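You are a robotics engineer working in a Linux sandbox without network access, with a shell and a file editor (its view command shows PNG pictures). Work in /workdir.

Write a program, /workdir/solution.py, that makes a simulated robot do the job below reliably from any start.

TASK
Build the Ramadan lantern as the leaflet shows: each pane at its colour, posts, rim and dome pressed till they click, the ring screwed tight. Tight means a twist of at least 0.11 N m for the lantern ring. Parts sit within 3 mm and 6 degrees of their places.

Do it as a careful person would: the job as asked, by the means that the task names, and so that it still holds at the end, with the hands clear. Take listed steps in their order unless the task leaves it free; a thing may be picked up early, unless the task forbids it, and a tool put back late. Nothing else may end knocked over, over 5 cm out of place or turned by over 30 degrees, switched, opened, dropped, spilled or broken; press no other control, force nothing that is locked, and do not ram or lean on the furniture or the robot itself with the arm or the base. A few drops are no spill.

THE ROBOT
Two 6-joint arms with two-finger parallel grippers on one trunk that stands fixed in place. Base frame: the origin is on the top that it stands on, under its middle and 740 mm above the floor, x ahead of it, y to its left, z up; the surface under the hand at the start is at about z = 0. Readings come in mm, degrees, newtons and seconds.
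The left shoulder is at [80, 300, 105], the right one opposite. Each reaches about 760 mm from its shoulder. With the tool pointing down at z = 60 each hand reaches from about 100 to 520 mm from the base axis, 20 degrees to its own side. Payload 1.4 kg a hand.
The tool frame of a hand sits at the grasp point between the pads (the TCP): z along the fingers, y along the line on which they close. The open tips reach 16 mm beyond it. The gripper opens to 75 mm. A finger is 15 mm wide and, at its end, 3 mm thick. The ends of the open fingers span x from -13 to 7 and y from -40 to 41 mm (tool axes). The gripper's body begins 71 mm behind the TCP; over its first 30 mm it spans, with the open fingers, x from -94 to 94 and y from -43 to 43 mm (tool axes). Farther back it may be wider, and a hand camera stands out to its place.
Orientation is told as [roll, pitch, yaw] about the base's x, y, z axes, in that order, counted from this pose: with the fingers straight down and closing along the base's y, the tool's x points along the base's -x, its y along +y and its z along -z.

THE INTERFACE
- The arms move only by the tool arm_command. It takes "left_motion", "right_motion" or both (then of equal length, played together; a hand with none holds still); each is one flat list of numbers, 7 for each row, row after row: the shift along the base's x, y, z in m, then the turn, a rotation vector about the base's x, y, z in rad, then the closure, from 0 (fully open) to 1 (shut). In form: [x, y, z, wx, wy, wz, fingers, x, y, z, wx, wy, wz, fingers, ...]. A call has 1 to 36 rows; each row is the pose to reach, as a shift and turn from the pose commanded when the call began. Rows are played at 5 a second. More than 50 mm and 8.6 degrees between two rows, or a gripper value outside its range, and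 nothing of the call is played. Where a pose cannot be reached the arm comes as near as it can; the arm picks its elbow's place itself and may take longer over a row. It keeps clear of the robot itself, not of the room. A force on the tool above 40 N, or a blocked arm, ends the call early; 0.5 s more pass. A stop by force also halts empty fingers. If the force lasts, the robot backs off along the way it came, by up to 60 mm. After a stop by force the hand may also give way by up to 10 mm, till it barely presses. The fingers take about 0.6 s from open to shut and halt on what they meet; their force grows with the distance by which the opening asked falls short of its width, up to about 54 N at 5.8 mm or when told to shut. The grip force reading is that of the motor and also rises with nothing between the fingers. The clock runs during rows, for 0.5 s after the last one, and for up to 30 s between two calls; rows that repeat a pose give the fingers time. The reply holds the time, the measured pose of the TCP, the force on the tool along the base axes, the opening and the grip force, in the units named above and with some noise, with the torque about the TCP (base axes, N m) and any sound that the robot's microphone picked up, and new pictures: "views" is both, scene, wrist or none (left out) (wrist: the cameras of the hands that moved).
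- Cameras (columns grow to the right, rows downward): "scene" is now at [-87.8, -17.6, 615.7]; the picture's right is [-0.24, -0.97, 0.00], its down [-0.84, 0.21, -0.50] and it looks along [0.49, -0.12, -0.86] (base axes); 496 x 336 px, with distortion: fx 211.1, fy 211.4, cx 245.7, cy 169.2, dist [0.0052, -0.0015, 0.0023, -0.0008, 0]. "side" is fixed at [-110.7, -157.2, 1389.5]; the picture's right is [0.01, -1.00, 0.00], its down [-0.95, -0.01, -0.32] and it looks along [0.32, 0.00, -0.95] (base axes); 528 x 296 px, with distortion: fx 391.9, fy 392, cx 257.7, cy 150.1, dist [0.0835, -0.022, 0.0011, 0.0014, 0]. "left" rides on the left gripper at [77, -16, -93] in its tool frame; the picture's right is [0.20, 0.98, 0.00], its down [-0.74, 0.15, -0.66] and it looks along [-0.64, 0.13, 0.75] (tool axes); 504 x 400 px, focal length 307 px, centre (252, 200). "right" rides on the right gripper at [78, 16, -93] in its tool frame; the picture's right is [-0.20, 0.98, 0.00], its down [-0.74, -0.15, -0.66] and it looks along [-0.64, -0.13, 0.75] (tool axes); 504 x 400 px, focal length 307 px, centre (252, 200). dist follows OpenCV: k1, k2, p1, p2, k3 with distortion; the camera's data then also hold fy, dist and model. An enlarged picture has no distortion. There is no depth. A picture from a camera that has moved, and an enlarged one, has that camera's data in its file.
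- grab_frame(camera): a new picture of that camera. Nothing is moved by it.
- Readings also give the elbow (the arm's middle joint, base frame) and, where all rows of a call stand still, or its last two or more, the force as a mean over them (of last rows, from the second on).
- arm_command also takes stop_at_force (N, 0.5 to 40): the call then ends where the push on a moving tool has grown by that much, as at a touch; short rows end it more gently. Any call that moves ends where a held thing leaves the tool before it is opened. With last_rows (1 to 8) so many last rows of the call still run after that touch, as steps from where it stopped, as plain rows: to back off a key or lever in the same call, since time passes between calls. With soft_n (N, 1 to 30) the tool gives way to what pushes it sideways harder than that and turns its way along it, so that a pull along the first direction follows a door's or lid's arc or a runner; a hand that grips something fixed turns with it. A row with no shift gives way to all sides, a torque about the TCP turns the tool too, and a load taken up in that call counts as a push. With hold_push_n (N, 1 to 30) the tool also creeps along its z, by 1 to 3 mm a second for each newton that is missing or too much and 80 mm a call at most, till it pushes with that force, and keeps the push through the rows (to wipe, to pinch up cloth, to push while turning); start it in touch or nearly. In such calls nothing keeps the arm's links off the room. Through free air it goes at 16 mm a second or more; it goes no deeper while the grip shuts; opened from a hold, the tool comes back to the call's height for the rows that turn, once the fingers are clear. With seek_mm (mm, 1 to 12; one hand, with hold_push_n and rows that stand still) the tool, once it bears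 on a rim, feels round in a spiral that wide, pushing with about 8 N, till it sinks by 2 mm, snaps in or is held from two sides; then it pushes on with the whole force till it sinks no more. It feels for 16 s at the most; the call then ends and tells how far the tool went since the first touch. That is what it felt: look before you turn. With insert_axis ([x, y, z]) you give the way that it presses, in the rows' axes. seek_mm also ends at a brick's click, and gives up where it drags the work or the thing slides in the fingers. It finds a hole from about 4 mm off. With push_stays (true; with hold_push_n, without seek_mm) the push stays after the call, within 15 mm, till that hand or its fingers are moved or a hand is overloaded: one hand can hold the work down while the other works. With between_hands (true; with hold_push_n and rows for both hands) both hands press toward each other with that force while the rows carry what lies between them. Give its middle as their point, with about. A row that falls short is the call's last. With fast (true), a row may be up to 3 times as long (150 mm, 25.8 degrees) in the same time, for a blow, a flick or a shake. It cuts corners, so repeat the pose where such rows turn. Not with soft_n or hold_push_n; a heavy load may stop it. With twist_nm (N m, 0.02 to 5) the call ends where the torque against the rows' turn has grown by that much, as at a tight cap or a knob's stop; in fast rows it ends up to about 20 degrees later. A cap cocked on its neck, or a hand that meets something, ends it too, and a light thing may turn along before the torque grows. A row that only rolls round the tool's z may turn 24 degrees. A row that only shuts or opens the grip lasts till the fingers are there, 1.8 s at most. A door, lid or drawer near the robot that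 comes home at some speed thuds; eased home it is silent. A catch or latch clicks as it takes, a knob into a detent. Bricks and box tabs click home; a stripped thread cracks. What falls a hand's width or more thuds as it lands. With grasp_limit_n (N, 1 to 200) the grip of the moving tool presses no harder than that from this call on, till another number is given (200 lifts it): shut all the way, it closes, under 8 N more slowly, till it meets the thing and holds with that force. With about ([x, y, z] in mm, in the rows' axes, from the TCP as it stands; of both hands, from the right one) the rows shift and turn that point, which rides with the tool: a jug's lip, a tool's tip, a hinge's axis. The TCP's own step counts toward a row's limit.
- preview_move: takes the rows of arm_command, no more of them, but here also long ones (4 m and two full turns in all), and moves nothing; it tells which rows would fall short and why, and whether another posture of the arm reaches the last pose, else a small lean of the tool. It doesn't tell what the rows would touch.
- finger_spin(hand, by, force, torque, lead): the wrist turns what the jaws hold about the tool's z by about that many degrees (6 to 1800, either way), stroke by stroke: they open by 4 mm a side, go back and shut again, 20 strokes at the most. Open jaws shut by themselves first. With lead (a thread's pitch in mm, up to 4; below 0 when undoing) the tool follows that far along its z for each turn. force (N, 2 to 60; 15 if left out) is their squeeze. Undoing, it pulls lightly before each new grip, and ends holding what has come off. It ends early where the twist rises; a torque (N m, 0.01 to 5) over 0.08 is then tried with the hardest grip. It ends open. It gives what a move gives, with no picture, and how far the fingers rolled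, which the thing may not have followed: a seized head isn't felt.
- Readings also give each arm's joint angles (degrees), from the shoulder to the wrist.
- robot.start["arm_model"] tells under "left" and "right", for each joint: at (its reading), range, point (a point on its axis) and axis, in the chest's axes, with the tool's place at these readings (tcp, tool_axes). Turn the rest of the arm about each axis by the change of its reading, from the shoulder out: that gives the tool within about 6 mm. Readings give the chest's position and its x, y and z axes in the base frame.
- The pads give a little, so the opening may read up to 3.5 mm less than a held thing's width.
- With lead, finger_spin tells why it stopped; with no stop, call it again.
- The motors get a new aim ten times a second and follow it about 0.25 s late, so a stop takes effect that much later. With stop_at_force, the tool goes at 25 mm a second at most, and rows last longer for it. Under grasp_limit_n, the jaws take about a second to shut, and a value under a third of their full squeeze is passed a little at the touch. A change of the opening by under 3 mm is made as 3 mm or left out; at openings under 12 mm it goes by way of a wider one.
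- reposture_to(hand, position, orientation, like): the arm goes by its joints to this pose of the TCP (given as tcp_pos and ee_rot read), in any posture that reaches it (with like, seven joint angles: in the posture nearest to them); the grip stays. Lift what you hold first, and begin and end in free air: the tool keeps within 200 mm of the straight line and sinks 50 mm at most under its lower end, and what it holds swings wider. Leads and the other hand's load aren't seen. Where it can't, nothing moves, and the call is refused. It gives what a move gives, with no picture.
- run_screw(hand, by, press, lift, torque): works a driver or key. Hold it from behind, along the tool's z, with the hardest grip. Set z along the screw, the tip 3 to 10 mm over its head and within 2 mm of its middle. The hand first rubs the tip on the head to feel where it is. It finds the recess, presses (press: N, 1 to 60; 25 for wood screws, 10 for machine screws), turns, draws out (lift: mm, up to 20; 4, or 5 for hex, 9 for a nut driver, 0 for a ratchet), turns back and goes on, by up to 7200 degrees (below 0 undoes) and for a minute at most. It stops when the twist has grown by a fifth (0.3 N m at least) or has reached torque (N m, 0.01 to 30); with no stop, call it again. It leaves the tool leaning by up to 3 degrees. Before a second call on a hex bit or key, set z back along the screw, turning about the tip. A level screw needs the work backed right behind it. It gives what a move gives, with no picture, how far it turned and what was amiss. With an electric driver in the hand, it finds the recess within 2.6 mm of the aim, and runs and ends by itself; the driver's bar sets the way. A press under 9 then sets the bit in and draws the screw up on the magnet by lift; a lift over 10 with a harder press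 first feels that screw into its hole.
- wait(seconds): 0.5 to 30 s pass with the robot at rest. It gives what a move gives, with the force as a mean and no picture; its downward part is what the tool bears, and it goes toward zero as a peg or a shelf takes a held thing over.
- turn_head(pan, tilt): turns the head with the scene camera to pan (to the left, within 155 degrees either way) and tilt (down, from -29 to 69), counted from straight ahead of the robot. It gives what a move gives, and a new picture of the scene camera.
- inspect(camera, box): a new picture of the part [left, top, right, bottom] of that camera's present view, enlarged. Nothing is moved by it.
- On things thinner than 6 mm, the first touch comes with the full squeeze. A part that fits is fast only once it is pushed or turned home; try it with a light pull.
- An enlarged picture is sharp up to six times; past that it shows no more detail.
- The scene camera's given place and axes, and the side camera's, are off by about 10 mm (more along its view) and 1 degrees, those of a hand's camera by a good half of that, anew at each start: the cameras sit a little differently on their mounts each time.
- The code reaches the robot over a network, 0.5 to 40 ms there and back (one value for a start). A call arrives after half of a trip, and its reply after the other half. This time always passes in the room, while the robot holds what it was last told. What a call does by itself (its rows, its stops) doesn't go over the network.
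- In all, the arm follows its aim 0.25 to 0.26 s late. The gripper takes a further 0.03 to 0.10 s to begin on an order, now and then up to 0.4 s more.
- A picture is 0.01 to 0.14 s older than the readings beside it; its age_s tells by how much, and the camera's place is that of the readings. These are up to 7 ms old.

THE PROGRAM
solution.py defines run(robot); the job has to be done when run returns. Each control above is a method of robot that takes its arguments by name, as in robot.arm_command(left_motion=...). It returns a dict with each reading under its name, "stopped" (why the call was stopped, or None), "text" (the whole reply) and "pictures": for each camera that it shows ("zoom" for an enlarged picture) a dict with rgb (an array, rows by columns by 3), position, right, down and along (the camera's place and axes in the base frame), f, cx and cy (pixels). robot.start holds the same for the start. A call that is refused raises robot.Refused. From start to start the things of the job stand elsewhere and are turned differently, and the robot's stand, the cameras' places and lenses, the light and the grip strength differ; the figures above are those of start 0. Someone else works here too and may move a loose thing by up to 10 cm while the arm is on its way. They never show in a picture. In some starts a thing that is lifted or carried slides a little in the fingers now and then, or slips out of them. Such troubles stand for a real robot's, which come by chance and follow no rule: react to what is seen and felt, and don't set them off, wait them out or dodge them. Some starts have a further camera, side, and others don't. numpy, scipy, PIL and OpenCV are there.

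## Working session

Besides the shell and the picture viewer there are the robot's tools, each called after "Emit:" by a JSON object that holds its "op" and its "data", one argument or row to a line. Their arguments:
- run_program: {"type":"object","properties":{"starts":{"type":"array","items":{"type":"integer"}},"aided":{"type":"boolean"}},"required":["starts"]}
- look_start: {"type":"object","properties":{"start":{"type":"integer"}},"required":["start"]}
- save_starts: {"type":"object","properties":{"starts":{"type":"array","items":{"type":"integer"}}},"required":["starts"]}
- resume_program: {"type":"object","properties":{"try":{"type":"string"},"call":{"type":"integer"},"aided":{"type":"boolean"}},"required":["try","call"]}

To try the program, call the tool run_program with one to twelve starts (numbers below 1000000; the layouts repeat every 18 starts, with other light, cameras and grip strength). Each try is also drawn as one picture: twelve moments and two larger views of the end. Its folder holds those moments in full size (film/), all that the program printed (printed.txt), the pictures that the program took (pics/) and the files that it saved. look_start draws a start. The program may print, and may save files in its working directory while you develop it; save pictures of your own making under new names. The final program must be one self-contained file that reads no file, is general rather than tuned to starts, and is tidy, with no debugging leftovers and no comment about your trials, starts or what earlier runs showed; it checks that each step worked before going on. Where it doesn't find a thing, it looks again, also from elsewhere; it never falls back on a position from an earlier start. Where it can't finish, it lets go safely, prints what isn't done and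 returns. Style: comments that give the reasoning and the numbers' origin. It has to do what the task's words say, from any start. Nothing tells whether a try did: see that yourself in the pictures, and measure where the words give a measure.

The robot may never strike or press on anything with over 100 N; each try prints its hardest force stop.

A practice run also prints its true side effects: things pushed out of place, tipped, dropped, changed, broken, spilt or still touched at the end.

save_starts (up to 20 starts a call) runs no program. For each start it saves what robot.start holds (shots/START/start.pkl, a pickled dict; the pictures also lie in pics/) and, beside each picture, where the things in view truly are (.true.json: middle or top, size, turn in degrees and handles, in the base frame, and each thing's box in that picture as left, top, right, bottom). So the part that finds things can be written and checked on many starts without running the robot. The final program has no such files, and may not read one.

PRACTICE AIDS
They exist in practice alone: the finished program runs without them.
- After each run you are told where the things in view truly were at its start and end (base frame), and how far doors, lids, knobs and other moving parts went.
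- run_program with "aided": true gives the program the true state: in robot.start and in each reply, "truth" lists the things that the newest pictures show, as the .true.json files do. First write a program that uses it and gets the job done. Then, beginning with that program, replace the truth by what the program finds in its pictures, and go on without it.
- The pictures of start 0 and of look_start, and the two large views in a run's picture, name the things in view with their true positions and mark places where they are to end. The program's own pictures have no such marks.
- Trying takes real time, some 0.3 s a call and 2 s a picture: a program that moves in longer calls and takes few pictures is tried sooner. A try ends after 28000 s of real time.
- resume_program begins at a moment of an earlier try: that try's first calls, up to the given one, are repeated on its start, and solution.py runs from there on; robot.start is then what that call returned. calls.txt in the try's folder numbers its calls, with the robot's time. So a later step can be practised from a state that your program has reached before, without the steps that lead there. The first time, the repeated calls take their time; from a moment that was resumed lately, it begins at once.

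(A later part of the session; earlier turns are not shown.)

```bash
cd /workdir && sed -n 1,270p dev/steps.py
```

```text
# ---------------------------------------------------------------- making room, and putting things right

def recover(cell, thing):
    """After a failed step, get the hands clear and find out where the thing is."""
    for arm in cell.arms.values():
        if arm.push.any():
            arm.relax()
        part = arm.held
        if part and (arm.width < 0.4 * arm.held_width or part not in cell.parts or part.clicked):
            let_go(arm, 20)
        elif clearance(arm, arm.joints)[0] < 8 or part and part.T[2, 3] < 15:
            with contextlib.suppress(Trouble):
                arm.line(shifted(z=25) @ arm.T if part else approach(arm.T, 30))
    if thing in (cell.left.held, cell.right.held):
        return
    if thing.T is not None and thing.holder is not cell.base:
        arm = cell.nearest_arm(thing)
        if thing.holder:
            if not look_over(arm, thing.holder):
                locate(cell, thing.holder)
            if look_over(arm, thing):
                return
        elif thing.seat is not None and norm((thing.T - cell.base.T @ thing.seat)[:2, 3]) < 25:
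            check_base(cell)
            thing.T = cell.base.T @ thing.seat
            if turn_to(arm, apply(thing.T, thing.middle), (170, 260), [thing]) and check_seat(arm, thing, 6):
                return
        elif abs(apply(thing.T, thing.points)[:, 2].min()) < 8 and look_over(arm, thing):
            return
    if thing.holder is not cell.base:
        locate(cell, thing)


def has_gone(cell, thing):
    """Whether the head has a good sight of the thing's place, and the thing is not there."""
    found = glance(cell, 'scene', thing, shift=(6, 6, 3))
    return found.shown > 30 and found.share < 0.3 or found.good(0.6) and norm((found.T - thing.T)[:3, 3]) > 10


def check_base(cell):
    if has_gone(cell, cell.base):
        locate(cell, cell.base)


def check_table(cell):
    """Someone else works here too: find anew whatever is no longer at its place on the table."""
    for thing in [cell.base] + cell.parts:
        if thing.holder is None and thing not in (cell.left.held, cell.right.held) \
                and (thing.T is None or apply(thing.T, thing.points)[:, 2].min() < 8 and has_gone(cell, thing)):
            locate(cell, thing)


def persist(cell, thing, step, tries=5):
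    """Do a step with a thing; after each failure, take stock and begin it again."""
    for attempt in range(tries):
        try:
            note('=====', getattr(step, '__name__', 'pull'), thing.name, attempt, DBG['time'])
            if attempt:
                recover(cell, thing)
            return step(cell, thing)
        except Trouble as trouble:
            print('%s: %s' % (thing.name, trouble))
            note('TROUBLE', thing.name, trouble, where(trouble))
    raise Trouble('no success with the %s in %d tries' % (thing.name, tries))


def in_the_way(cell, site, spots, radius):
    """Whether things of this radius at these spots would stop the base on its way to the site, or crowd it there."""
    gaps = cdist(np.atleast_2d(spots)[:, :2], np.linspace(cell.base.T[:2, 3], site[:2], 12))
    # 160 mm leave the gripper's body room beside the finished lantern.
    return (gaps.min(1) < np.minimum(cell.base.radius + radius + 10, gaps[:, 0] - 1)) | (gaps[:, -1] < 160)


def free_spots(cell, part, arm, count):
    """Spots on the table, some way apart, that have room for the part and suit this arm."""
    spots = block(np.arange(160, 420, 15), np.arange(-560, 440, 15), (0,))
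    room = table_gaps(cell, spots, [part], part.radius + 70) - part.radius
    cost = np.abs(np.linalg.norm(spots - arm.shoulder, axis=1) - 250) + 0.3 * cdist(spots, part.T[None, :3, 3])[:, 0] - 2 * room
    cost[(room < 15) | in_the_way(cell, cell.site[:3, 3], spots, part.radius + 10)] = np.inf
    chosen = []
    while len(chosen) < count and np.isfinite(cost.min()):
        chosen.append(spots[np.argmin(cost)])
        cost[np.linalg.norm(spots - chosen[-1], axis=1) < 50] = np.inf
    return np.reshape(chosen, (-1, 3))


def put_down(arm, T):
    """Set the held part on the table in this pose."""
    arm.travel(shifted(z=25) @ T @ inv(arm.grip))
    arm.line(shifted(z=5) @ T @ inv(arm.grip))
    arm.line(shifted(z=-4) @ T @ inv(arm.grip), step=2, touching=True)
    let_go(arm).T = T


def shift(cell, part):
    """Move a part to a free spot, turned so that it is easy to take from there. Tells whether any grasp would do."""
    goals = []
    for arm in cell.arms.values():
        poses = (shifted(*free_spots(cell, part, arm, 3).T)[:, None] @ rz(np.arange(0, 360, 30)) @ part.rests[0]).reshape(-1, 4, 4)
        score = ease_at(arm, poses[:, None] @ part.hold.poses, part.hold.opening, [part]).max(1)
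        goals += list(poses[score > score.max(initial=-np.inf) - 4])
    if not goals:
        raise Trouble('there is no free spot for the %s' % part.name)
    goals = np.array(goals)
    arm = grab(cell, part, [part.hold] + part.spare, goals, 25)
    if arm:
        put_down(arm, goals[easiest(arm, goals, 25)])
        if not see(arm, part):
            raise Trouble('the %s is not where it was set down' % part.name)
    return arm is not None


def slide(cell, thing, hold, goal, force):
    """Pinch a thing that is too big to lift, and drag it over the table to the goal.

    It takes about so many newtons, which the arm is asked for beforehand; later it is asked for what it took."""
    own = [thing] + cell.parts_in(thing)
    scores = np.array([np.minimum(ease_at(arm, thing.T @ hold.poses, hold.opening, [thing]),
                                  ease_at(arm, goal @ hold.poses, hold.opening, own)) - hold.costs for arm in cell.arms.values()])
    if np.isinf(scores.max()):
        raise Trouble('no hand can drag the %s' % thing.name)
    i, k = np.unravel_index(np.argmax(scores), scores.shape)
    arm, moment = list(cell.arms.values())[i], 0.0
    note('slide', thing.name, arm.hand, scores.max(), thing.T, goal)
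    if not look_over(arm, thing):
        raise Trouble('the %s is not where it was' % thing.name)
    take(arm, thing, hold, hold.poses[k])
    try:
        for _ in range(10):
            way, spin = (goal[:3, 3] - thing.T[:3, 3]) * (1, 1, 0), wrap(heading(goal[:, 0]) - heading(thing.T[:, 0]))
            left, centre = max(norm(way), 2 * abs(spin)), arm.grip[:3, 3]
            note('drag', thing.T, left, force, moment, arm.width, arm.force)
            if left < 8:
                break
            share = min(1.0, 30 / left)
            there = shifted(*thing.T[:2, 3] + share * way[:2]) @ rz(heading(thing.T[:, 0]) + share * spin)
            arm.line(there @ inv(arm.grip), push=arm.torques(np.r_[force * way / left, 0, 0, moment], centre), touching=True)
            wrench = arm.wrench(centre)
            force, moment = np.clip(wrench[:3] @ unit(way), 1, 14), np.clip(wrench[5], -0.7, 0.7)
        arm.relax()
    finally:
        let_go(arm)
        cell.put(thing, level(thing.T))
    if not see(arm, thing, search=25):
        raise Trouble('the %s is not where it was dragged' % thing.name)


def pull_rack(cell, rack, part):
    """Pull a rack away from a part that it hems in. It stays within 40 mm of its place, where 50 are allowed."""
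    start, best, goal = rack.T, -np.inf, None
    edge = np.vstack([np.linspace((x, -118, 0), (x, 118, 0), 12) for x in rack.points[[0, -1], 0]])
    away = heading(start[:, 0] * np.sign(-apply(inv(start), part.T[:3, 3])[0]))
    for distance, bend in itertools.product((28, 38), (0, -30, 30)):
        T = shifted(*apply(rz(away + bend), distance * X)) @ rack.home
        if table_gaps(cell, apply(T, edge), [rack] + cell.parts_in(rack), 5.0).min() > 3:
            cell.put(rack, T)
            score = max(ease_at(arm, (part.T @ part.alike)[:, None] @ hold.poses, hold.opening, [part]).max()
                        for arm in cell.arms.values() for hold in [part.hold] + part.spare) - 0.1 * distance
            note('pull', distance, bend, score)
            best, goal = max((best, goal), (score, T), key=lambda pair: pair[0])
    cell.put(rack, start)
    if goal is None:
        raise Trouble('no hand can take the %s' % part.name)
    # The handle is a pane or post near the rack's middle, taken low, so that the rack neither turns nor tips.
    handle = min(cell.parts_in(rack), key=lambda p: abs(p.seat[1, 3]))
    poses = handle.seat @ rz([0, 180])[:, None] @ held_at((-0.4 * handle.radius, 0, 42), [35, 42, 50])
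    width = np.ptp(handle.points[:, 1])
    slide(cell, rack, Hold(poses, 0.0, width + 12, width), goal, 1.5)


def make_room(cell, part):
    """No grasp fits round a part, so move its nearest neighbour."""
    def gap(thing):
        return box_gap(apply(inv(thing.T), part.T[None, :3, 3]).T, thing.points)[0]

    neighbour = min((t for t in cell.racks + cell.parts if t is not part and t.holder is None and t.T is not None), key=gap)
    if gap(neighbour) > 110:
        raise Trouble('no hand can take the %s' % part.name)
    persist(cell, neighbour, functools.partial(pull_rack, part=part) if neighbour in cell.racks else shift, 2)


# ---------------------------------------------------------------- the steps of the leaflet

def choose_site(cell):
    """Where the base is to stand: near enough to the left arm for all six slots, and to the right for the top parts.

    From 320 and 380 mm on, the arms have to lean more and more. The panes' racks are on the left, so a
    corner of the base is to point at that shoulder: then each slot takes a pane with a moderate roll of the wrist."""
    base, sites = cell.base, block(np.arange(190, 271, 10), np.arange(-30, 71, 10), (0,))
    sites = np.vstack([sites, base.T[:3, 3] * (1, 1, 0)])
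    left, right, drag = cdist([cell.left.shoulder, cell.right.shoulder, sites[-1]], sites)
    loose = [part for part in cell.parts if part.holder is None]
    cost = np.maximum(left - 320, 0) / 10 + np.maximum(right - 380, 0) / 10 + 0.01 * drag \
        + np.maximum(150 - table_gaps(cell, sites, [base] + loose, 150.0), 0) / 10 + np.maximum(190 - sites[:, 0], 0) \
        + [3 * sum(in_the_way(cell, site, part.T[:3, 3], part.radius)[0] for part in loose) for site in sites]
    site, yaw = sites[np.argmin(cost)], heading(base.T[:, 0])
    return shifted(*site) @ rz(yaw + wrap(heading(site - cell.left.shoulder) - yaw, 60))


def set_base(cell, base):
    def off_site():
        off = sixes(inv(cell.site) @ base.T)
        return norm(off[:2]) > 14 or abs(off[5]) > 8

    check_table(cell)
    cell.site = choose_site(cell)
    note('site', cell.site, base.T)
    for part in cell.parts:
        if part.holder is None and in_the_way(cell, cell.site[:3, 3], part.T[:3, 3], part.radius)[0]:
            if not persist(cell, part, shift):
                raise Trouble('the %s cannot be moved out of the way' % part.name)
    if off_site():
        # One finger goes into the candle's well, the other outside a flat of the base.
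        poses = base.alike[:, None] @ held_at((0, (WELL_SIDE + BASE_SIDE) / 2, BASE_TOP - 8), [0, 8], (0, 0, TIP))
        slide(cell, base, Hold(poses, 0.0, 66, 52.5), cell.site, 5.0)
        if off_site():
            raise Trouble('the base has not come to its site')
        calibrate(cell, 3)


def fetch(cell, part, hover, turns=None):
    """Take a part for the lantern, if need be after setting it down afresh. Returns the arm and the seat, turned to suit it."""
    seats = part.place @ (part.alike if turns is None else turns)
    for _ in range(3):
        arm = grab(cell, part, [part.hold], cell.base.T @ seats, hover)
        if arm:
            part.seat = seats[easiest(arm, cell.base.T @ seats, hover)]
            return arm, part.seat
        if part.holder or not shift(cell, part):
            make_room(cell, part)
    raise Trouble('no hand can take the %s for the lantern' % part.name)


def set_candle(cell, candle):
    arm, seat = fetch(cell, candle, 35)
    bring(arm, shifted(z=35) @ seat)
    any(lower(arm, seat, 4) for _ in pecks(arm, shifted(z=10) @ seat))
    leave(arm, 19)


def set_pane(cell, pane):
    """A pane goes in corner first, slides to the slot's end and then stands up, which needs no exact heading."""
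    def slanted(along, height, slant=6.0):
        return seat @ shifted(21 + along, 0, height) @ ry(slant) @ shifted(-21)

    arm, seat = fetch(cell, pane, 30)
    top = BASE_TOP - WELL_FLOOR
    bring(arm, shifted(z=32) @ seat)
    for _ in pecks(arm, slanted(-3, top - 0.5), (21, 0, 0)):
        way = slanted(4, top - 4.5), slanted(4, top - 4.5, 0), slanted(0, top - 8, 0)
        arm.line(*[tool_for(arm, T) for T in way], step=2, touching=True)
        if lower(arm, seat, 3):
            break
    leave(arm, 11)


def set_post(cell, post):
    arm, seat = fetch(cell, post, 15)
    bring(arm, shifted(*14 * unit(seat[:2, 3]), 15) @ seat)
    any(press(arm, seat, (12, 24)) for _ in pecks(arm, shifted(z=PIN_TOP - BASE_TOP) @ seat))
    leave(arm, 9)


def set_rim(cell, rim):
    arm, seat = fetch(cell, rim, 18)
    bring(arm, shifted(z=18) @ seat)
    fingertips = apply(inv(arm.grip), (3, 0, 12))
    any(press(arm, seat, (10, 17, 24, 31), fingertips) for _ in pecks(arm, shifted(z=POST_PIN) @ seat))
    leave(arm, 12)
```

```bash
cd /workdir && sed -n 270,520p dev/steps.py
```

```text
def set_dome(cell, dome):
    arm, seat = fetch(cell, dome, 20)
    bring(arm, shifted(z=20) @ seat)
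    any(press(arm, seat, (12, 20, 27, 34)) for _ in pecks(arm, shifted(z=COLLAR_TOP - RIM_PLATE) @ seat))
    leave(arm, 17)


def set_crown(cell, crown):
    arm, seat = fetch(cell, crown, 30)
    bring(arm, shifted(z=30) @ seat)
    any(lower(arm, seat, 2) for _ in pecks(arm, shifted(z=STUD_TOP - KNOB_TOP) @ seat))
    leave(arm, 16)


def turning_range(arm, ring, grasp, opening):
    """The middle and the width (degrees) of the widest range through which the arm can turn this grasp on the stud."""
    yaws = np.arange(0, 360, 5)
    poses = arm.cell.base.T @ shifted(z=5) @ ring.place @ rz(yaws) @ grasp
    ok = ease(arm, poses, opening, [ring]) + 0.03 * np.abs(ik(arm.hand, poses)[:, 5]) > 9
    runs = [np.cumprod(np.roll(ok, -k)).sum() for k in range(len(yaws))]
    return yaws[np.argmax(runs)] + 2.5 * (max(runs) - 1), 5.0 * (max(runs) - 1)


def set_ring(cell, ring):
    """Hold the ring by its nut, bear on the stud with it and turn till the thread has caught."""
    arm, _ = fetch(cell, ring, 15, rz(np.arange(0, 360, 10)))
    middle, width = turning_range(arm, ring, inv(arm.grip), arm.width)
    note('range', middle, width)
    start, sweep = ring.place @ rz(middle + min(40, width / 2)), min(80, width)
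    entry = shifted(z=RING_ENTRY) @ start
    bring(arm, shifted(z=20) @ start)
    for _ in range(6):
        hover(arm, shifted(z=2.5) @ entry)
        arm.line(tool_for(arm, shifted(z=-3) @ entry), step=1.5, touching=True)
        arm.line(tool_for(arm, shifted(z=-3) @ entry), step=0.5, push=downward(arm, 3), touching=True)
        measure(arm, ring)
        off = offset(arm, start)
        note('on stud', off, arm.force)
        if norm(off[:2]) < 1.8:
            for turned in np.linspace(0, sweep, 5)[1:]:
                way = [tool_for(arm, shifted(z=off[2] - 1) @ start @ rz(-a)) for a in (turned - sweep / 8, turned)]
                arm.line(*way, step=6, push=downward(arm, 3), touching=True)
            note('turned', offset(arm, start))
        arm.relax()
        # The arm is so soft here that a pull of 1.5 N lifts a ring that has not caught by over 5 mm.
        before = offset(arm, start)[2]
        arm.line(shifted(z=2) @ arm.T, step=1, push=downward(arm, -1.5), touching=True)
        rise = offset(arm, start)[2] - before
        measure(arm, ring)
        off = offset(arm, start)
        note('pulled', rise, off, arm.force)
        arm.relax()
        if rise < 2.5 and norm(off[:2]) < 2.5 and off[2] < RING_ENTRY - 0.5:
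            ring.seat = shifted(z=RING_ENTRY - 3) @ start @ rz(off[5])
            return leave(arm, 15)
        arm.line(shifted(z=max(RING_ENTRY + 5 - off[2], 1)) @ arm.T, step=3)
    raise Trouble("the ring's thread does not catch")


def tighten(cell, ring):
    """Screw the ring down in quarter turns, taking its loop by the faces and by the edges in turn."""
    def tool(yaw):
        return cell.base.T @ shifted(z=height) @ ring.place @ rz(yaw) @ grasp

    def sweep(first, last, **options):
        arm.line(*[tool(yaw) for yaw in np.linspace(first, last, int(abs(first - last) / 8) + 2)[1:]], rest=0, **options)

    def hand_yaw():
        return end + wrap(heading((inv(cell.base.T @ ring.place) @ arm.T @ inv(grasp))[:, 0]) - end)

    def twist():
        return arm.torque[2] + np.cross(arm.T[:3, 3] - ring.T[:3, 3], arm.force)[2] / 1000

    def creep():
        """Go on in small steps. The reading is up to 0.1 N m too high, and rises by 0.016 N m a degree once the
        ring is seated; so 5 degrees past a steady 0.15 N m, the twist is between 0.13 and 0.25 N m."""
        first, firm = hand_yaw(), 0
        for yaw in np.arange(first - 1.5, max(first - 25, end - 4), -1.5):
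            arm.line(tool(yaw), step=3, touching=True)
            firm = firm + 1 if twist() >= 0.15 else 0
            note('creep', yaw, hand_yaw(), twist(), arm.width)
            if arm.width < arm.held_width - 0.5:        # the loop is working its way out of the pads
                return firm > 0
            if firm == 2:
                arm.line(tool(yaw - 5), step=3, touching=True)
                note('final', hand_yaw(), twist(), arm.width)
                return True
        return False

    grasp = held_at((0, 0, RING_LOOP), 60, (0, 0, 10))
    arm = max(cell.arms.values(), key=lambda arm: turning_range(arm, ring, grasp, 60)[1])
    end = turning_range(arm, ring, grasp, 60)[0] - 50
    note('range', arm.hand, turning_range(arm, ring, grasp, 60))
    seat = inv(ring.place) @ ring.seat
    height, yaw = seat[2, 3], heading(seat[:, 0])
    arm.closure = 1 - 60 / FULL_OPENING
    arm.travel(approach(tool(end + 45), 40))
    for stroke in range(48):        # the thread has under 7 turns of 1 mm
        if stroke % 3 == 0:
            found = measure(arm, ring, 0 if stroke else 4)
            if not found.good(0.4):
                ring.holder = None
                raise Trouble('the ring is not seen on its stud')
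            seat = inv(cell.base.T @ ring.place) @ found.T
            height, yaw = seat[2, 3], heading(seat[:, 0])
        begin = end + 8 + (yaw - end - 8) % 90
        if stroke:
            sweep(hand_yaw(), begin, step=14)
        else:
            arm.line(approach(tool(begin), 40), tool(begin))
        arm.fingers(0)
        note('stroke', stroke, height, yaw, begin - end, arm.width, apply(arm.T, (0, 0, 10)) - apply(tool(begin), (0, 0, 10)))
        ring.holder = None
        arm.hold(ring, inv(arm.T) @ cell.base.T @ shifted(z=height) @ ring.place @ rz(yaw))
        try:
            if not (2 < arm.width < 8 or 33 < arm.width < 39):
                raise Trouble('the fingers missed the ring')
            try:
                sweep(begin, end, step=14 if height > 2.5 else 7, touching=True, twist_nm=0.12,
                      push=downward(arm, 1.5 if height > 5 else 0))
                resists = twist() >= 0.15
            except Stopped:
                resists = True
            note('   end', hand_yaw() - end, twist(), arm.force, arm.width, resists)
            tight = resists and creep() and height < 3
            if arm.push.any():
                arm.relax(1)
        finally:
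            turned = begin - hand_yaw()
            height, yaw, arm.held = height - turned / 360, yaw - turned, None
            cell.set_in(ring, cell.base, shifted(z=height) @ ring.place @ rz(yaw))
            arm.fingers(60)
        if tight:
            return arm.line(approach(arm.T, 40))
    raise Trouble('the ring does not get tight')


# ---------------------------------------------------------------- the job

class Part(Thing):
    """A part of the lantern: its place on the base, the step that sets it there, and how it is taken.

    The spare holds are only for moving it on the table."""

    def __init__(self, name, model, turns, place, step, hold, spare=(), clicks=False, rests=(np.eye(4),)):
        super().__init__(name, model, turns=turns, rests=rests)
        self.place, self.step, self.hold, self.spare, self.clicks = place, step, hold, list(spare), clicks


def make_parts():
    """All parts in the leaflet's order. The more upright the hand, the stiffer the arm, hence the cost of a tilt."""
    def hold(poses, tilts, *sizes):
        tilts = np.array(tilts, float)
        return Hold(poses(tilts), 0.4 * np.abs(tilts), *sizes)

    rim_foot = BASE_TOP + POST_HEIGHT
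    crown_foot = rim_foot + RIM_PLATE + KNOB_TOP
    candle = hold(lambda t: held_at((0, 0, 44), t), (0, 10, 20, 30, 40, 50), 38, 22)
    pane = hold(lambda t: held_at((0, 0, PANE_HEIGHT - 12), t), (15, 20, 25, 30, 35, 40, 50), 22, 4)
    post = hold(lambda t: on_axis(POST_HEIGHT, t), (10, 15, 20, 25, 30, 35), 9, 4.6, 2.0)      # by its pin
    rim = hold(lambda t: np.array([held_at((0, side * COLLAR_OUT, RIM_PLATE + 1.5), t, (7, 0, TIP)) for side in (1, -1)]),
               (10, 20, 30, 40), 16, 2.5)       # by a wall of its collar
    dome = hold(lambda t: rz([0, 20, 40])[:, None] @ on_axis(63, t), (25, 30, 35, 40, 45), 44, 23.8)       # by its knob
    crown = hold(lambda t: on_axis(2.5, t), (30, 35, 40, 45), 54, 34)
    nut = hold(lambda t: rz(90) @ held_at((0, 0, 6), 90 - t, (2.5, 0, 12.5)), (0, 5, 10, 15, 20), 36, 22.4)
    return [
        Part('candle', CANDLE, 24, shifted(z=WELL_FLOOR), set_candle, candle),
        *[Part('pane', pane_model('glass'), 2, None, set_pane, pane) for _ in range(6)],
        *[Part('post', POST, 24, rz(60 * k) @ shifted(PIN_OUT, 0, BASE_TOP), set_post, post, clicks=True) for k in range(6)],
        Part('rim', RIM, 6, shifted(z=rim_foot), set_rim, rim, clicks=True),
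        Part('dome', dome_model(), 6, shifted(z=rim_foot + RIM_PLATE), set_dome, dome,
             [hold(lambda t: rz([0, 30])[:, None] @ on_axis(65, t), (-10, 0, 12), 44, 23.8)], clicks=True),
        Part('crown', CROWN, 24, shifted(z=crown_foot), set_crown, crown, [hold(lambda t: on_axis(3.5, t), (-10, 0, 15), 50, 34)]),
        Part('ring', ring_model(), 2, shifted(z=crown_foot + CROWN_HEIGHT), set_ring, nut,
             [hold(lambda t: shifted(z=6) @ rx(102) @ rz([90, -90])[:, None] @ held_at((0, 0, 0), t, (1, 0, 11)), (-15, 0, 15, 30), 36, 22.4)], rests=[rx(-102)])]


def survey_room(cell, base):
    """Find the walls and the base, and by the base the errors of the arms and cameras."""
    cell.lens['scene'] = cell.call('turn_head', pan=0, tilt=52)['pictures']['scene']
    views = head_views(cell)
    find_room(cell, views, cell.leaflet, 20.0)
    locate(cell, base, views)
    calibrate(cell, 5)


def survey_table(cell, base):
    """Find all the rest, and which pane belongs in which slot."""
    views = head_views(cell)
    find_room(cell, views, cell.leaflet, 2.0)
    for thing in cell.racks + sorted((p for p in cell.parts if p.holder is None), key=lambda p: -p.radius):
        locate(cell, thing, views)
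        thing.home = thing.T
    overlook(cell)
    marks = read_marks(cell)
    for pane, slot in zip(cell.parts_in(cell.racks[0]), match_panes(cell, cell.racks[0], marks)):
        pane.name, pane.model = marks[slot] + ' pane', pane_model(marks[slot])
        pane.place = rz(60 * slot + 30) @ shifted(SLOT_OUT, 0, WELL_FLOOR) @ rz(90)
    base.model, cell.floor = base_model(marks), 0.0


def set_part(cell, part):
    if part.holder is not cell.base:
        check_table(cell)
        part.step(cell, part)
    if part.step is set_ring:
        tighten(cell, part)


def furnish(cell):
    cell.parts, cell.leaflet = make_parts(), Thing('leaflet', LEAFLET)
    cell.racks = [Thing('pane rack', PANE_RACK), Thing('post rack', POST_RACK)]
    cell.things += cell.parts + cell.racks + [cell.leaflet]
    for rack, step in zip(cell.racks, (set_pane, set_post)):
        for part, y in zip([p for p in cell.parts if p.step is step], RACK_PLACES):
            part.holder, part.seat = rack, shifted(0, y, RACK_FLOOR)


def in_order(cell):
    """The parts in the leaflet's order. Of panes and posts the far ones come first, so that none hides the next one's place."""
    steps = [part.step for part in cell.parts]
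    return sorted(cell.parts, key=lambda p: (steps.index(p.step), -norm(apply(cell.base.T, p.place[:3, 3]) - cell.left.shoulder)))


def build(cell):
    for step in (survey_room, survey_table, set_base):
        persist(cell, cell.base, step)
    for part in in_order(cell):
        persist(cell, part, set_part)


def clear_hands(cell):
    for arm in cell.arms.values():
        with contextlib.suppress(Trouble):
            if arm.held:
                recover(cell, arm.held)
            if arm.held:
                put_down(arm, shifted(*free_spots(cell, arm.held, arm, 1)[0]) @ arm.held.resting(arm.held.T))
        with contextlib.suppress(Trouble):
            arm.park()
```

```bash
cd /workdir && cat dev/sim.py; cat build.sh; ls runs | tail -20; ls simruns
```

```text
# Offline stand-in for the robot: kinematic arms with friction, flat-shaded pictures, crude contacts.
# usage: sim.py layout [seed] [key=value ...]
import sys, os, pickle, time
sys.path.insert(0, '/workdir')
src = open(os.environ.get('SOL', '/workdir/solution.py')).read()
exec(compile(src, 'solution.py', 'exec'))
RGB = dict(gold=(190, 137, 50), brass=(170, 122, 45), wood=(175, 127, 77), red=(190, 52, 45), green=(55, 135, 62), blue=(62, 92, 190), teal=(65, 128, 117),
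           wax=(200, 177, 145), white=(235, 225, 205), paper=(185, 167, 146), gap=(40, 35, 30), bore=(25, 25, 22), dark=(38, 36, 34), wall=(160, 138, 115), table=(146, 140, 133), arm=(170, 165, 160))
def polys(q):
    if not hasattr(q, '_p'):
        if q.normal is not None: fs = [(q.normal, q.points + 0.15 * q.normal)]
        else: fs = [(e[:3], q.points[np.abs(q.points @ e[:3] + e[3]) < 0.02]) for e in np.unique(q.faces.round(3), axis=0)] if False else [(e[:3], q.points[np.abs(q.points @ e[:3] + e[3]) < 0.03]) for e in q.faces]
        q._p = []
        for n, P in fs:
            if len(P) < 3: continue
            a = unit(P[0] - P.mean(0)); b = np.cross(n, a); q._p.append((n, P[np.argsort(np.arctan2((P - P.mean(0)) @ b, (P - P.mean(0)) @ a))]))
    return q._p
def render(T, f, c, size, items, rng):
    S = 2; W, H = size[0] * S, size[1] * S; f = f * S; c = (np.array(c) + 0.5) * S - 0.5
    zb = np.zeros((H, W), np.float32); im = np.zeros((H, W, 3), np.uint8); back = inv(T)
    gx, gy = ((np.arange(W) - c[0]) / f).astype(np.float32), ((np.arange(H) - c[1]) / f).astype(np.float32)
    light = back[:3, :3] @ unit((-0.4, 0.2, 1))
    for model, M in items:
        M = back @ M
        for q in model:
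            P = apply(M, q.points)
            if P[:, 2].max() < 10: continue
            if P[:, 2].min() > 10:
                uv = c + f * P[:, :2] / P[:, 2:]
                if (uv.max(0) < 0).any() or uv[:, 0].min() > W or uv[:, 1].min() > H: continue
            name = (q.colour or 'arm').split()[0]
            for n, P in polys(q):
                n, P = M[:3, :3] @ n, apply(M, P); d = n @ P[0]
                if d > -1e-3: continue
                if P[:, 2].min() < 10:
                    out = []
                    for a, b in zip(P, np.roll(P, -1, 0)):
                        if a[2] >= 10: out.append(a)
                        if (a[2] >= 10) != (b[2] >= 10): out.append(a + (b - a) * (10 - a[2]) / (b[2] - a[2]))
                    if len(out) < 3: continue
                    P = np.array(out)
                uv = c + f * P[:, :2] / P[:, 2:]
                lo, hi = np.clip(np.floor(uv.min(0)), 0, (W, H)).astype(int), np.clip(np.ceil(uv.max(0)) + 1, 0, (W, H)).astype(int)
                if (hi <= lo).any(): continue
                ring = np.roll(uv, -1, 0) - uv; sgn = np.sign(np.sum(uv[:, 0] * ring[:, 1] - uv[:, 1] * ring[:, 0])); ring = (ring * sgn).astype(np.float32)
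                px, py = np.arange(lo[0], hi[0], dtype=np.float32), np.arange(lo[1], hi[1], dtype=np.float32)[:, None]
                m = np.ones((len(py), len(px)), bool)
                for p, e in zip(uv.astype(np.float32), ring): m &= e[0] * (py - p[1]) >= e[1] * (px - p[0]) - 1e-2
                iz = (np.float32(n[0] / d) * gx[lo[0]:hi[0]] + np.float32(n[2] / d)) + np.float32(n[1] / d) * gy[lo[1]:hi[1], None]
                z = zb[lo[1]:hi[1], lo[0]:hi[0]]; m &= iz > z; z[m] = iz[m]
                im[lo[1]:hi[1], lo[0]:hi[0]][m] = np.clip(np.array(RGB[name]) * (1 if name in ('table', 'wall', 'paper') else 0.68 + 0.35 * max(n @ light, -0.3)), 0, 255)
    im = cv2.resize(im, tuple(size), interpolation=cv2.INTER_AREA)
    return np.clip(im + rng.normal(0, 1.5, im.shape), 0, 255).astype(np.uint8)
class Refused(Exception): pass
class Robot:
    Refused = Refused
    def __init__(s, layout, seed, opt):
        s.rng = rng = np.random.default_rng(seed); s.opt = opt; L = pickle.load(open('/workdir/tmp/layouts.pkl', 'rb'))[layout]
        s.start = st = pickle.load(open(f'/workdir/shots/{layout}/start.pkl', 'rb')); st.pop('truth', None); st['text'] = ''
        s.w = w = Cell(s); furnish(w); s.t = 0.0; s.head = camera_pose(st['pictures']['scene']); s.head_err = small(rng.normal(0, [5, 5, 9, .5, .5, .5]))
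        s.marks = ('blue', 'red', 'green') * 2; w.base.model = base_model(s.marks); w.floor = 0
        for p, c in zip(w.parts_in(w.racks[0]), ('red', 'red', 'green', 'green', 'blue', 'blue')): p.model = pane_model(c); p.name = c + ' pane'
        for t in w.things:
            if t.name in L: w.put(t, L[t.name].copy())
        a, b, c = L['walls']; w.walls = [Thing('wall', [Piece('wall', block((0, 400), (-1500, 1500), (0, 1500)))], rz(h) @ shifted(d)) for h, d in ((0, a), (90, b), (-90, -c))]
        s.table = [Piece('table', block((-300, 900), (-1000, 1000), (-20, 0)))]
        for arm in w.arms.values():
            arm.errors = ERRORS + SPREAD * rng.normal(0, 0.6, 24) * np.r_[[1] * 6, [0.3] * 12, [1] * 6]; arm.slack = 0; arm.cmd = arm.aim; arm.free = arm.q.copy(); arm.F = 0; arm.Mz = 0
        s.snapped, s.screw, s.hit, s.moved, s.grabs, s.slip = set(), None, {}, False, 0, None
    def say(s, *a):
        if 'note' in globals(): note('SIM', *a)
        print('   SIM %.0f' % s.t, *a)
    def seats(s, p):
        w = s.w
        if p.step is set_pane: return [rz(60 * k + 30) @ shifted(SLOT_OUT, 0, WELL_FLOOR) @ rz(90) for k in range(6)], BASE_TOP - WELL_FLOOR, (4, 2)
        if p.step is set_post: return [rz(60 * k) @ shifted(PIN_OUT, 0, BASE_TOP) for k in range(6)], 7.6, (2, 2)
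        return [p.place], dict(candle=10, rim=8, dome=10, crown=21.5, ring=9.5)[p.name], (2.2, 2.2)
    def support(s, p):
        """How deep the held part is in what carries it."""
        w = s.w; depth = -apply(p.T, p.points)[:, 2].min(); p.at = None
        if p in w.parts:
            seats, entry, tol = s.seats(p)
            for seat in seats:
                off = (inv(w.base.T @ seat) @ p.T)[:3, 3]
                if norm(off[:2]) < 12 and off[2] > -12:
                    if abs(off[0]) < tol[0] and abs(off[1]) < tol[1]: p.inside = True
                    elif off[2] > entry: p.inside = False
                    if getattr(p, 'inside', False):
                        p.at = seat; depth = max(depth, -off[2] + (s.screw[0] if p.name == 'ring' and s.screw else 6.5 if p.name == 'ring' else 1.0 * (p.clicks and p not in s.snapped)))
                    else: depth = max(depth, entry - off[2] - (2.2 if p.step is set_pane else 0))
        return depth
    def step(s, arm, T, reply):
        w = s.w; cmd = ik(arm.hand, T) + [0, 0.3, 0.5, 0.2, 0, 0]; old = arm.free
        arm.free = np.clip(arm.free, cmd - FRICTION, cmd + FRICTION); arm.lag = np.clip(arm.lag + (arm.free - old) / np.maximum(arm.errors[6:12], 0.03), -1, 1)
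        arm.q, arm.F, arm.Mz, p = arm.free, 0, 0, arm.held
        if p is None: return
        before = p.T
        if p not in w.parts:
            if p is w.base or not s.opt.get('static'): w.put(p, level(arm.T @ arm.grip))
            return
        p.T = arm.T @ arm.grip; depth = s.support(p)
        if depth > 0 or (p.name == 'ring' and s.screw):
            give = np.degrees(arm.torques(np.r_[Z, 0, 0, 0], arm.grip[:3, 3]) / STIFFNESS); c = (fk(arm.hand, arm.joints + give * 0.1) @ arm.grip - p.T)[2, 3] * 10
            arm.F = depth / c; arm.q = arm.free + give * arm.F; p.T = arm.T @ arm.grip
            if p.at is not None and p.clicks and p not in s.snapped and arm.F > dict(post=7, rim=15, dome=24)[p.name]: s.snapped.add(p); reply['heard'] = 'snap'
        if p.name == 'ring' and p.at is not None:
            yaw = heading(p.T[:, 0]); turned = -wrap(yaw - heading(before[:, 0]))
            if s.screw: s.screw[0] -= turned / 360; arm.Mz = max(0, -s.screw[0]) * 360 * 0.016
            elif arm.F > 1.5 and turned > 2: s.screw = [s.opt.get('thread', 6.5)]
            if s.screw: p.T = shifted(*apply(w.base.T, p.at[:3, 3] + Z * max(s.screw[0], 0))) @ rz(yaw)
    def close(s, arm, want, reply):
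        w = s.w
        if arm.held and want > arm.width + 1:
            p, arm.held = arm.held, None
            if p in w.parts:
                if getattr(p, 'at', None) is not None:
                    rel = inv(w.base.T @ p.at) @ p.T; yaw = heading(rel[:, 0]); yaw -= wrap(yaw, 360 / len(p.alike)) * (len(p.alike) < 10 and p.name != 'ring')
                    if p.step is set_pane and s.marks[int(round((heading(p.at[:, 3]) - 30) / 60)) % 6] not in p.name: s.say('WRONG COLOUR')
                    w.set_in(p, w.base, p.at @ shifted(z=max(s.screw[0], 0) if p.name == 'ring' and s.screw else 0) @ rz(yaw))
                else: s.fall(p)
        if arm.held: return
        if want < arm.width - 0.5:
            back = inv(arm.T); best = None
            pad = np.array([(x, y, z) for x, z in ((6.5, 15.5), (2, 15), (-4, 15), (2, 12), (2, 8), (5, 3), (-8, 6)) for y in np.arange(-arm.width / 2, arm.width / 2, 0.2)])
            for t in w.parts + [w.base]:
                if t.T is None or norm(t.T[:3, 3] - arm.T[:3, 3]) > 130: continue
                P = apply(inv(t.T) @ arm.T, pad).T; ins = np.min([q.gap(P) for q in t.lumps], 0) < 0.05
                if t is w.base: ins &= np.hypot(P[0], P[1]) > WELL_SIDE
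                if ins.any(): best = (t, pad[ins, 1].min(), pad[ins, 1].max()); break
            if best and best[2] - best[1] > want:
                t, lo, hi = best
                if t.holder in w.racks and arm.T[2, 3] < 75: t = t.holder
                arm.width = max(hi - lo - 0.8, 1.8); arm.held = t; arm.grip = (np.eye(4) if t.name == 'ring' and s.screw else shifted(y=-(lo + hi) / 2)) @ back @ t.T; t.holder = None; s.grabs += 1
                if t.name in str(s.opt.get('drop', '')).replace('_', ' ') and t in w.parts: s.slip = ['drop', s.t + s.rng.uniform(2, 5)]; s.opt.pop('drop')
                elif s.rng.uniform() < s.opt.get('slide', 0) and t in w.parts and not s.screw: s.slip = ['slide', s.t + s.rng.uniform(1, 8)]
                return
        arm.width = want
    def fall(s, p):
        w = s.w; low = apply(p.T, p.points)[:, 2].min(); p.inside = False
        if low < 3:
            k = np.argmin([min(angle((R @ A)[2, :3], p.T[2, :3]) for A in p.alike) for R in p.rests]); up = min((p.rests[k] @ A for A in p.alike), key=lambda R: angle(R[2, :3], p.T[2, :3]))
            yaw = turn_between(up, p.T); M = p.T[:3, :3] @ up[:3, :3].T; p.T = shifted(*apply(p.T, p.middle)[:2]) @ rz(heading(M[:, 0])) @ up; return
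        rest = p.rests[s.rng.integers(len(p.rests))] if p.step not in (set_pane, set_post) else p.resting(rx(90)); at = apply(p.T, p.middle)
        for r in range(20, 400, 2):
            spot = np.r_[at[:2] + s.rng.normal(0, r / 2, 2), 0]
            if table_gaps(w, spot[None], [p])[0] > np.linalg.norm(apply(rest, p.points)[:, :2], axis=1).max() and spot[0] > 150: break
        p.T = shifted(*spot) @ rz(s.rng.uniform(0, 360)) @ rest; s.say('FELL', p.name, 'from %.0f' % low, spot.round(), rest[2, :3].round(1))
    def reply(s, **more):
        r = dict(time=s.t, stopped=None, text='', pictures={})
        for h, a in s.w.arms.items():
            T = fk(h, a.q); r[h + '_tcp_pos'] = T[:3, 3].round(1); r[h + '_ee_rot'] = Rot.from_matrix((T @ DOWN)[:3, :3]).as_euler('xyz', degrees=True).round(1)
            r[h + '_width'] = round(a.width, 1); r[h + '_contact_force'] = [0, 0, a.F]; r[h + '_ft_torque'] = [0, 0, a.Mz + 0.03]; r[h + '_gripper_force'] = 0
        return {**r, **more}
    def arm_command(s, left_motion=None, right_motion=None, twist_nm=None, **k):
        w = s.w; arm = w.left if left_motion else w.right; rows = np.reshape(left_motion or right_motion, (-1, 7)); out = {}; start = arm.cmd
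        if len(rows) > 36 or rows[:, 6].min() < 0 or rows[:, 6].max() > 1: raise Refused('rows')
        poses = [pose(turn(r[3:6]) @ start[:3, :3], start[:3, 3] + 1000 * r[:3]) for r in rows]
        for a, b in zip([start] + poses, poses):
            if norm((a - b)[:3, 3]) > 50 or np.degrees(norm(turn_between(a, b))) > 8.6: raise Refused('row too long')
        for i, (T, r) in enumerate(zip(poses, rows)):
            s.t += 0.2; arm.cmd = T; s.step(arm, T, out)
            want = 75 * (1 - r[6]); s.close(arm, want if len(rows) == 1 or want > arm.width else max(want, arm.width - 25), out)
            if s.slip and arm.held and s.t > s.slip[1] and getattr(arm.held, 'at', None) is None:
                if s.slip[0] == 'slide':
                    d = np.r_[s.rng.normal(0, 2), 0, abs(s.rng.normal(0, 2)), 0, s.rng.normal(0, 4), 0]; arm.grip = shifted(2, 0, 8) @ small(d) @ shifted(-2, 0, -8) @ arm.grip; s.say('SLID', d.round(1))
                else: p, arm.held, arm.width = arm.held, None, 0.0; s.fall(p); out['stopped'] = 'the held thing left the tool'
                s.slip = None
            if arm.F > 40: out['stopped'] = 'force'
            if twist_nm and arm.Mz > twist_nm - 0.05: out['stopped'] = 'torque'
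            if out.get('stopped'): arm.free = arm.q; arm.cmd = fk(arm.hand, arm.q); break
            if i % 2 == 0 or i == len(rows) - 1:
                centres, radii = arm_balls(arm.hand, arm.joints, arm.width, arm.load()); centres = centres[0].T.copy(); n = len(radii) - (len(arm.load()) if arm.held else 0)
                for t in w.obstacles():
                    if t is arm.held or t.holder and t.holder is arm.held: continue
                    g = np.full(len(radii), 0.0); t.narrow(g, centres, radii)
                    if arm.held and (t.holder is w.base or t is w.base or t in w.racks) and (getattr(arm.held, 'at', 0) is not None or t in w.racks or arm.held.T[2, 3] < 45): g = g[:n]
                    if g.min() < -1.5 and s.t > s.hit.get(t, -9) + 6 and not (t is w.base and arm.T[2, 3] < 60 and not w.parts_in(t)): s.hit[t] = s.t; s.say('HIT', arm.hand, t.name, '%.1f' % g.min(), 'ball', np.argmin(g), 'load' * int(np.argmin(g) >= n))
                if (centres[2, ARM_BALLS:n] - radii[ARM_BALLS:n]).min() < -1.5: s.say('HIT table')
                if arms_apart(arm, arm.joints[None])[0] < -12: s.say('HIT other arm')
            name = str(s.opt.get('move', '')).replace('_', ' ')
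            for t in w.things:
                if t.name == name and not s.moved and t.holder is None and not arm.held and 130 < norm(arm.T[:3, 3] - t.T[:3, 3]) < 190 and s.t > s.opt.get('after', 130):
                    for _ in range(99):
                        T2 = shifted(*s.rng.uniform(-70, 70, 2)) @ t.T
                        if table_gaps(w, T2[None, :3, 3] * (1, 1, 0), [t] + w.parts_in(t))[0] > t.radius + 5 and T2[0, 3] > 130 + t.radius: s.moved = True; s.say('MOVED', name, (T2 - t.T)[:2, 3].round()); w.put(t, T2); break
        s.t += 0.5
        return s.reply(**out)
    def picture(s, name, box):
        w = s.w; lens = s.start['pictures'][name]; H, W = lens['rgb'].shape[:2]; k = W / (box[2] - box[0]); size = (W, int(round(k * (box[3] - box[1]))))
        f, c = lens['f'] * k, ((lens['cx'] - box[0] + 0.5) * k - 0.5, (lens['cy'] - box[1] + 0.5) * k - 0.5)
        told = s.head if name == 'scene' else fk(name, w.arms[name].q) @ w.arms[name].mount; true = s.head @ s.head_err if name == 'scene' else w.camera(name)
        items = [(s.table, np.eye(4))] + [(t.model, t.T) for t in w.walls + w.things if t.name != 'mast'] + [b for a in w.arms.values() for b in arm_blockers(a.hand, a.joints, a.width)[-1 if a.hand == name else 0:]]
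        return dict(rgb=render(true, f, c, size, items, s.rng), position=told[:3, 3].round(2), right=told[:3, 0], down=told[:3, 1], along=told[:3, 2], f=f, cx=c[0], cy=c[1])
    def inspect(s, camera, box): return dict(text='', stopped=None, pictures={'zoom': s.picture(camera, box)})
    def turn_head(s, pan, tilt):
        s.head = shifted(-80, 0, 630) @ rz(pan) @ ry(90 + tilt) @ rz(-90); return s.reply(pictures={'scene': s.picture('scene', (0, 0, 496, 336))})
if __name__ == '__main__':
    layout, seed = int(sys.argv[1]), int(sys.argv[2]); opt = {}
    for a in sys.argv[3:]:
        k, v = a.split('='); opt[k] = float(v) if v.replace('.', '').isdigit() else v
    d = '/workdir/simruns/%d_%d' % (layout, seed); os.system('rm -rf %s; mkdir -p %s' % (d, d)); os.chdir(d); cv2.setNumThreads(1)
    robot = Robot(layout, seed, opt)
    if 'DBG' in globals(): DBG['draw'] = bool(opt.get('draw')); DBG['stop'] = opt.get('stop')
    if 'skip' in opt:       # begin with the first so many parts already built in
        _order = in_order
        def in_order(cell):
            parts = _order(cell); w = robot.w
            for p in parts[:int(opt['skip'])]:
                twin = w.things[cell.things.index(p)]; cell.set_in(p, cell.base, p.place); p.clicked = True
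                seat = inv(w.base.T) @ p.T; seat = min(robot.seats(twin)[0], key=lambda S: norm((S - seat)[:3, 3])); w.set_in(twin, w.base, seat)
            return parts[int(opt['skip']):]
    run(robot)
    w = robot.w; print('RESULT', layout, seed, 'in base:', len(w.parts_in(w.base)), 'snapped', len(robot.snapped), 'twist', robot.screw and round(-robot.screw[0] * 360 * 0.016, 2))
#!/bin/sh
cd /workdir/dev; cat "$@" > ../solution.py; python3 -m pyflakes ../solution.py 2>/dev/null; python3 -m py_compile ../solution.py
030_start12
031_start12
032_start12
033_start12
034_start12
035_start12
036_start12
037_start12
038_start18
038_start19
038_start20
038_start21
038_start22
038_start25
038_start26
038_start27
038_start28
038_start31
038_start33
038_start35
0_1
```

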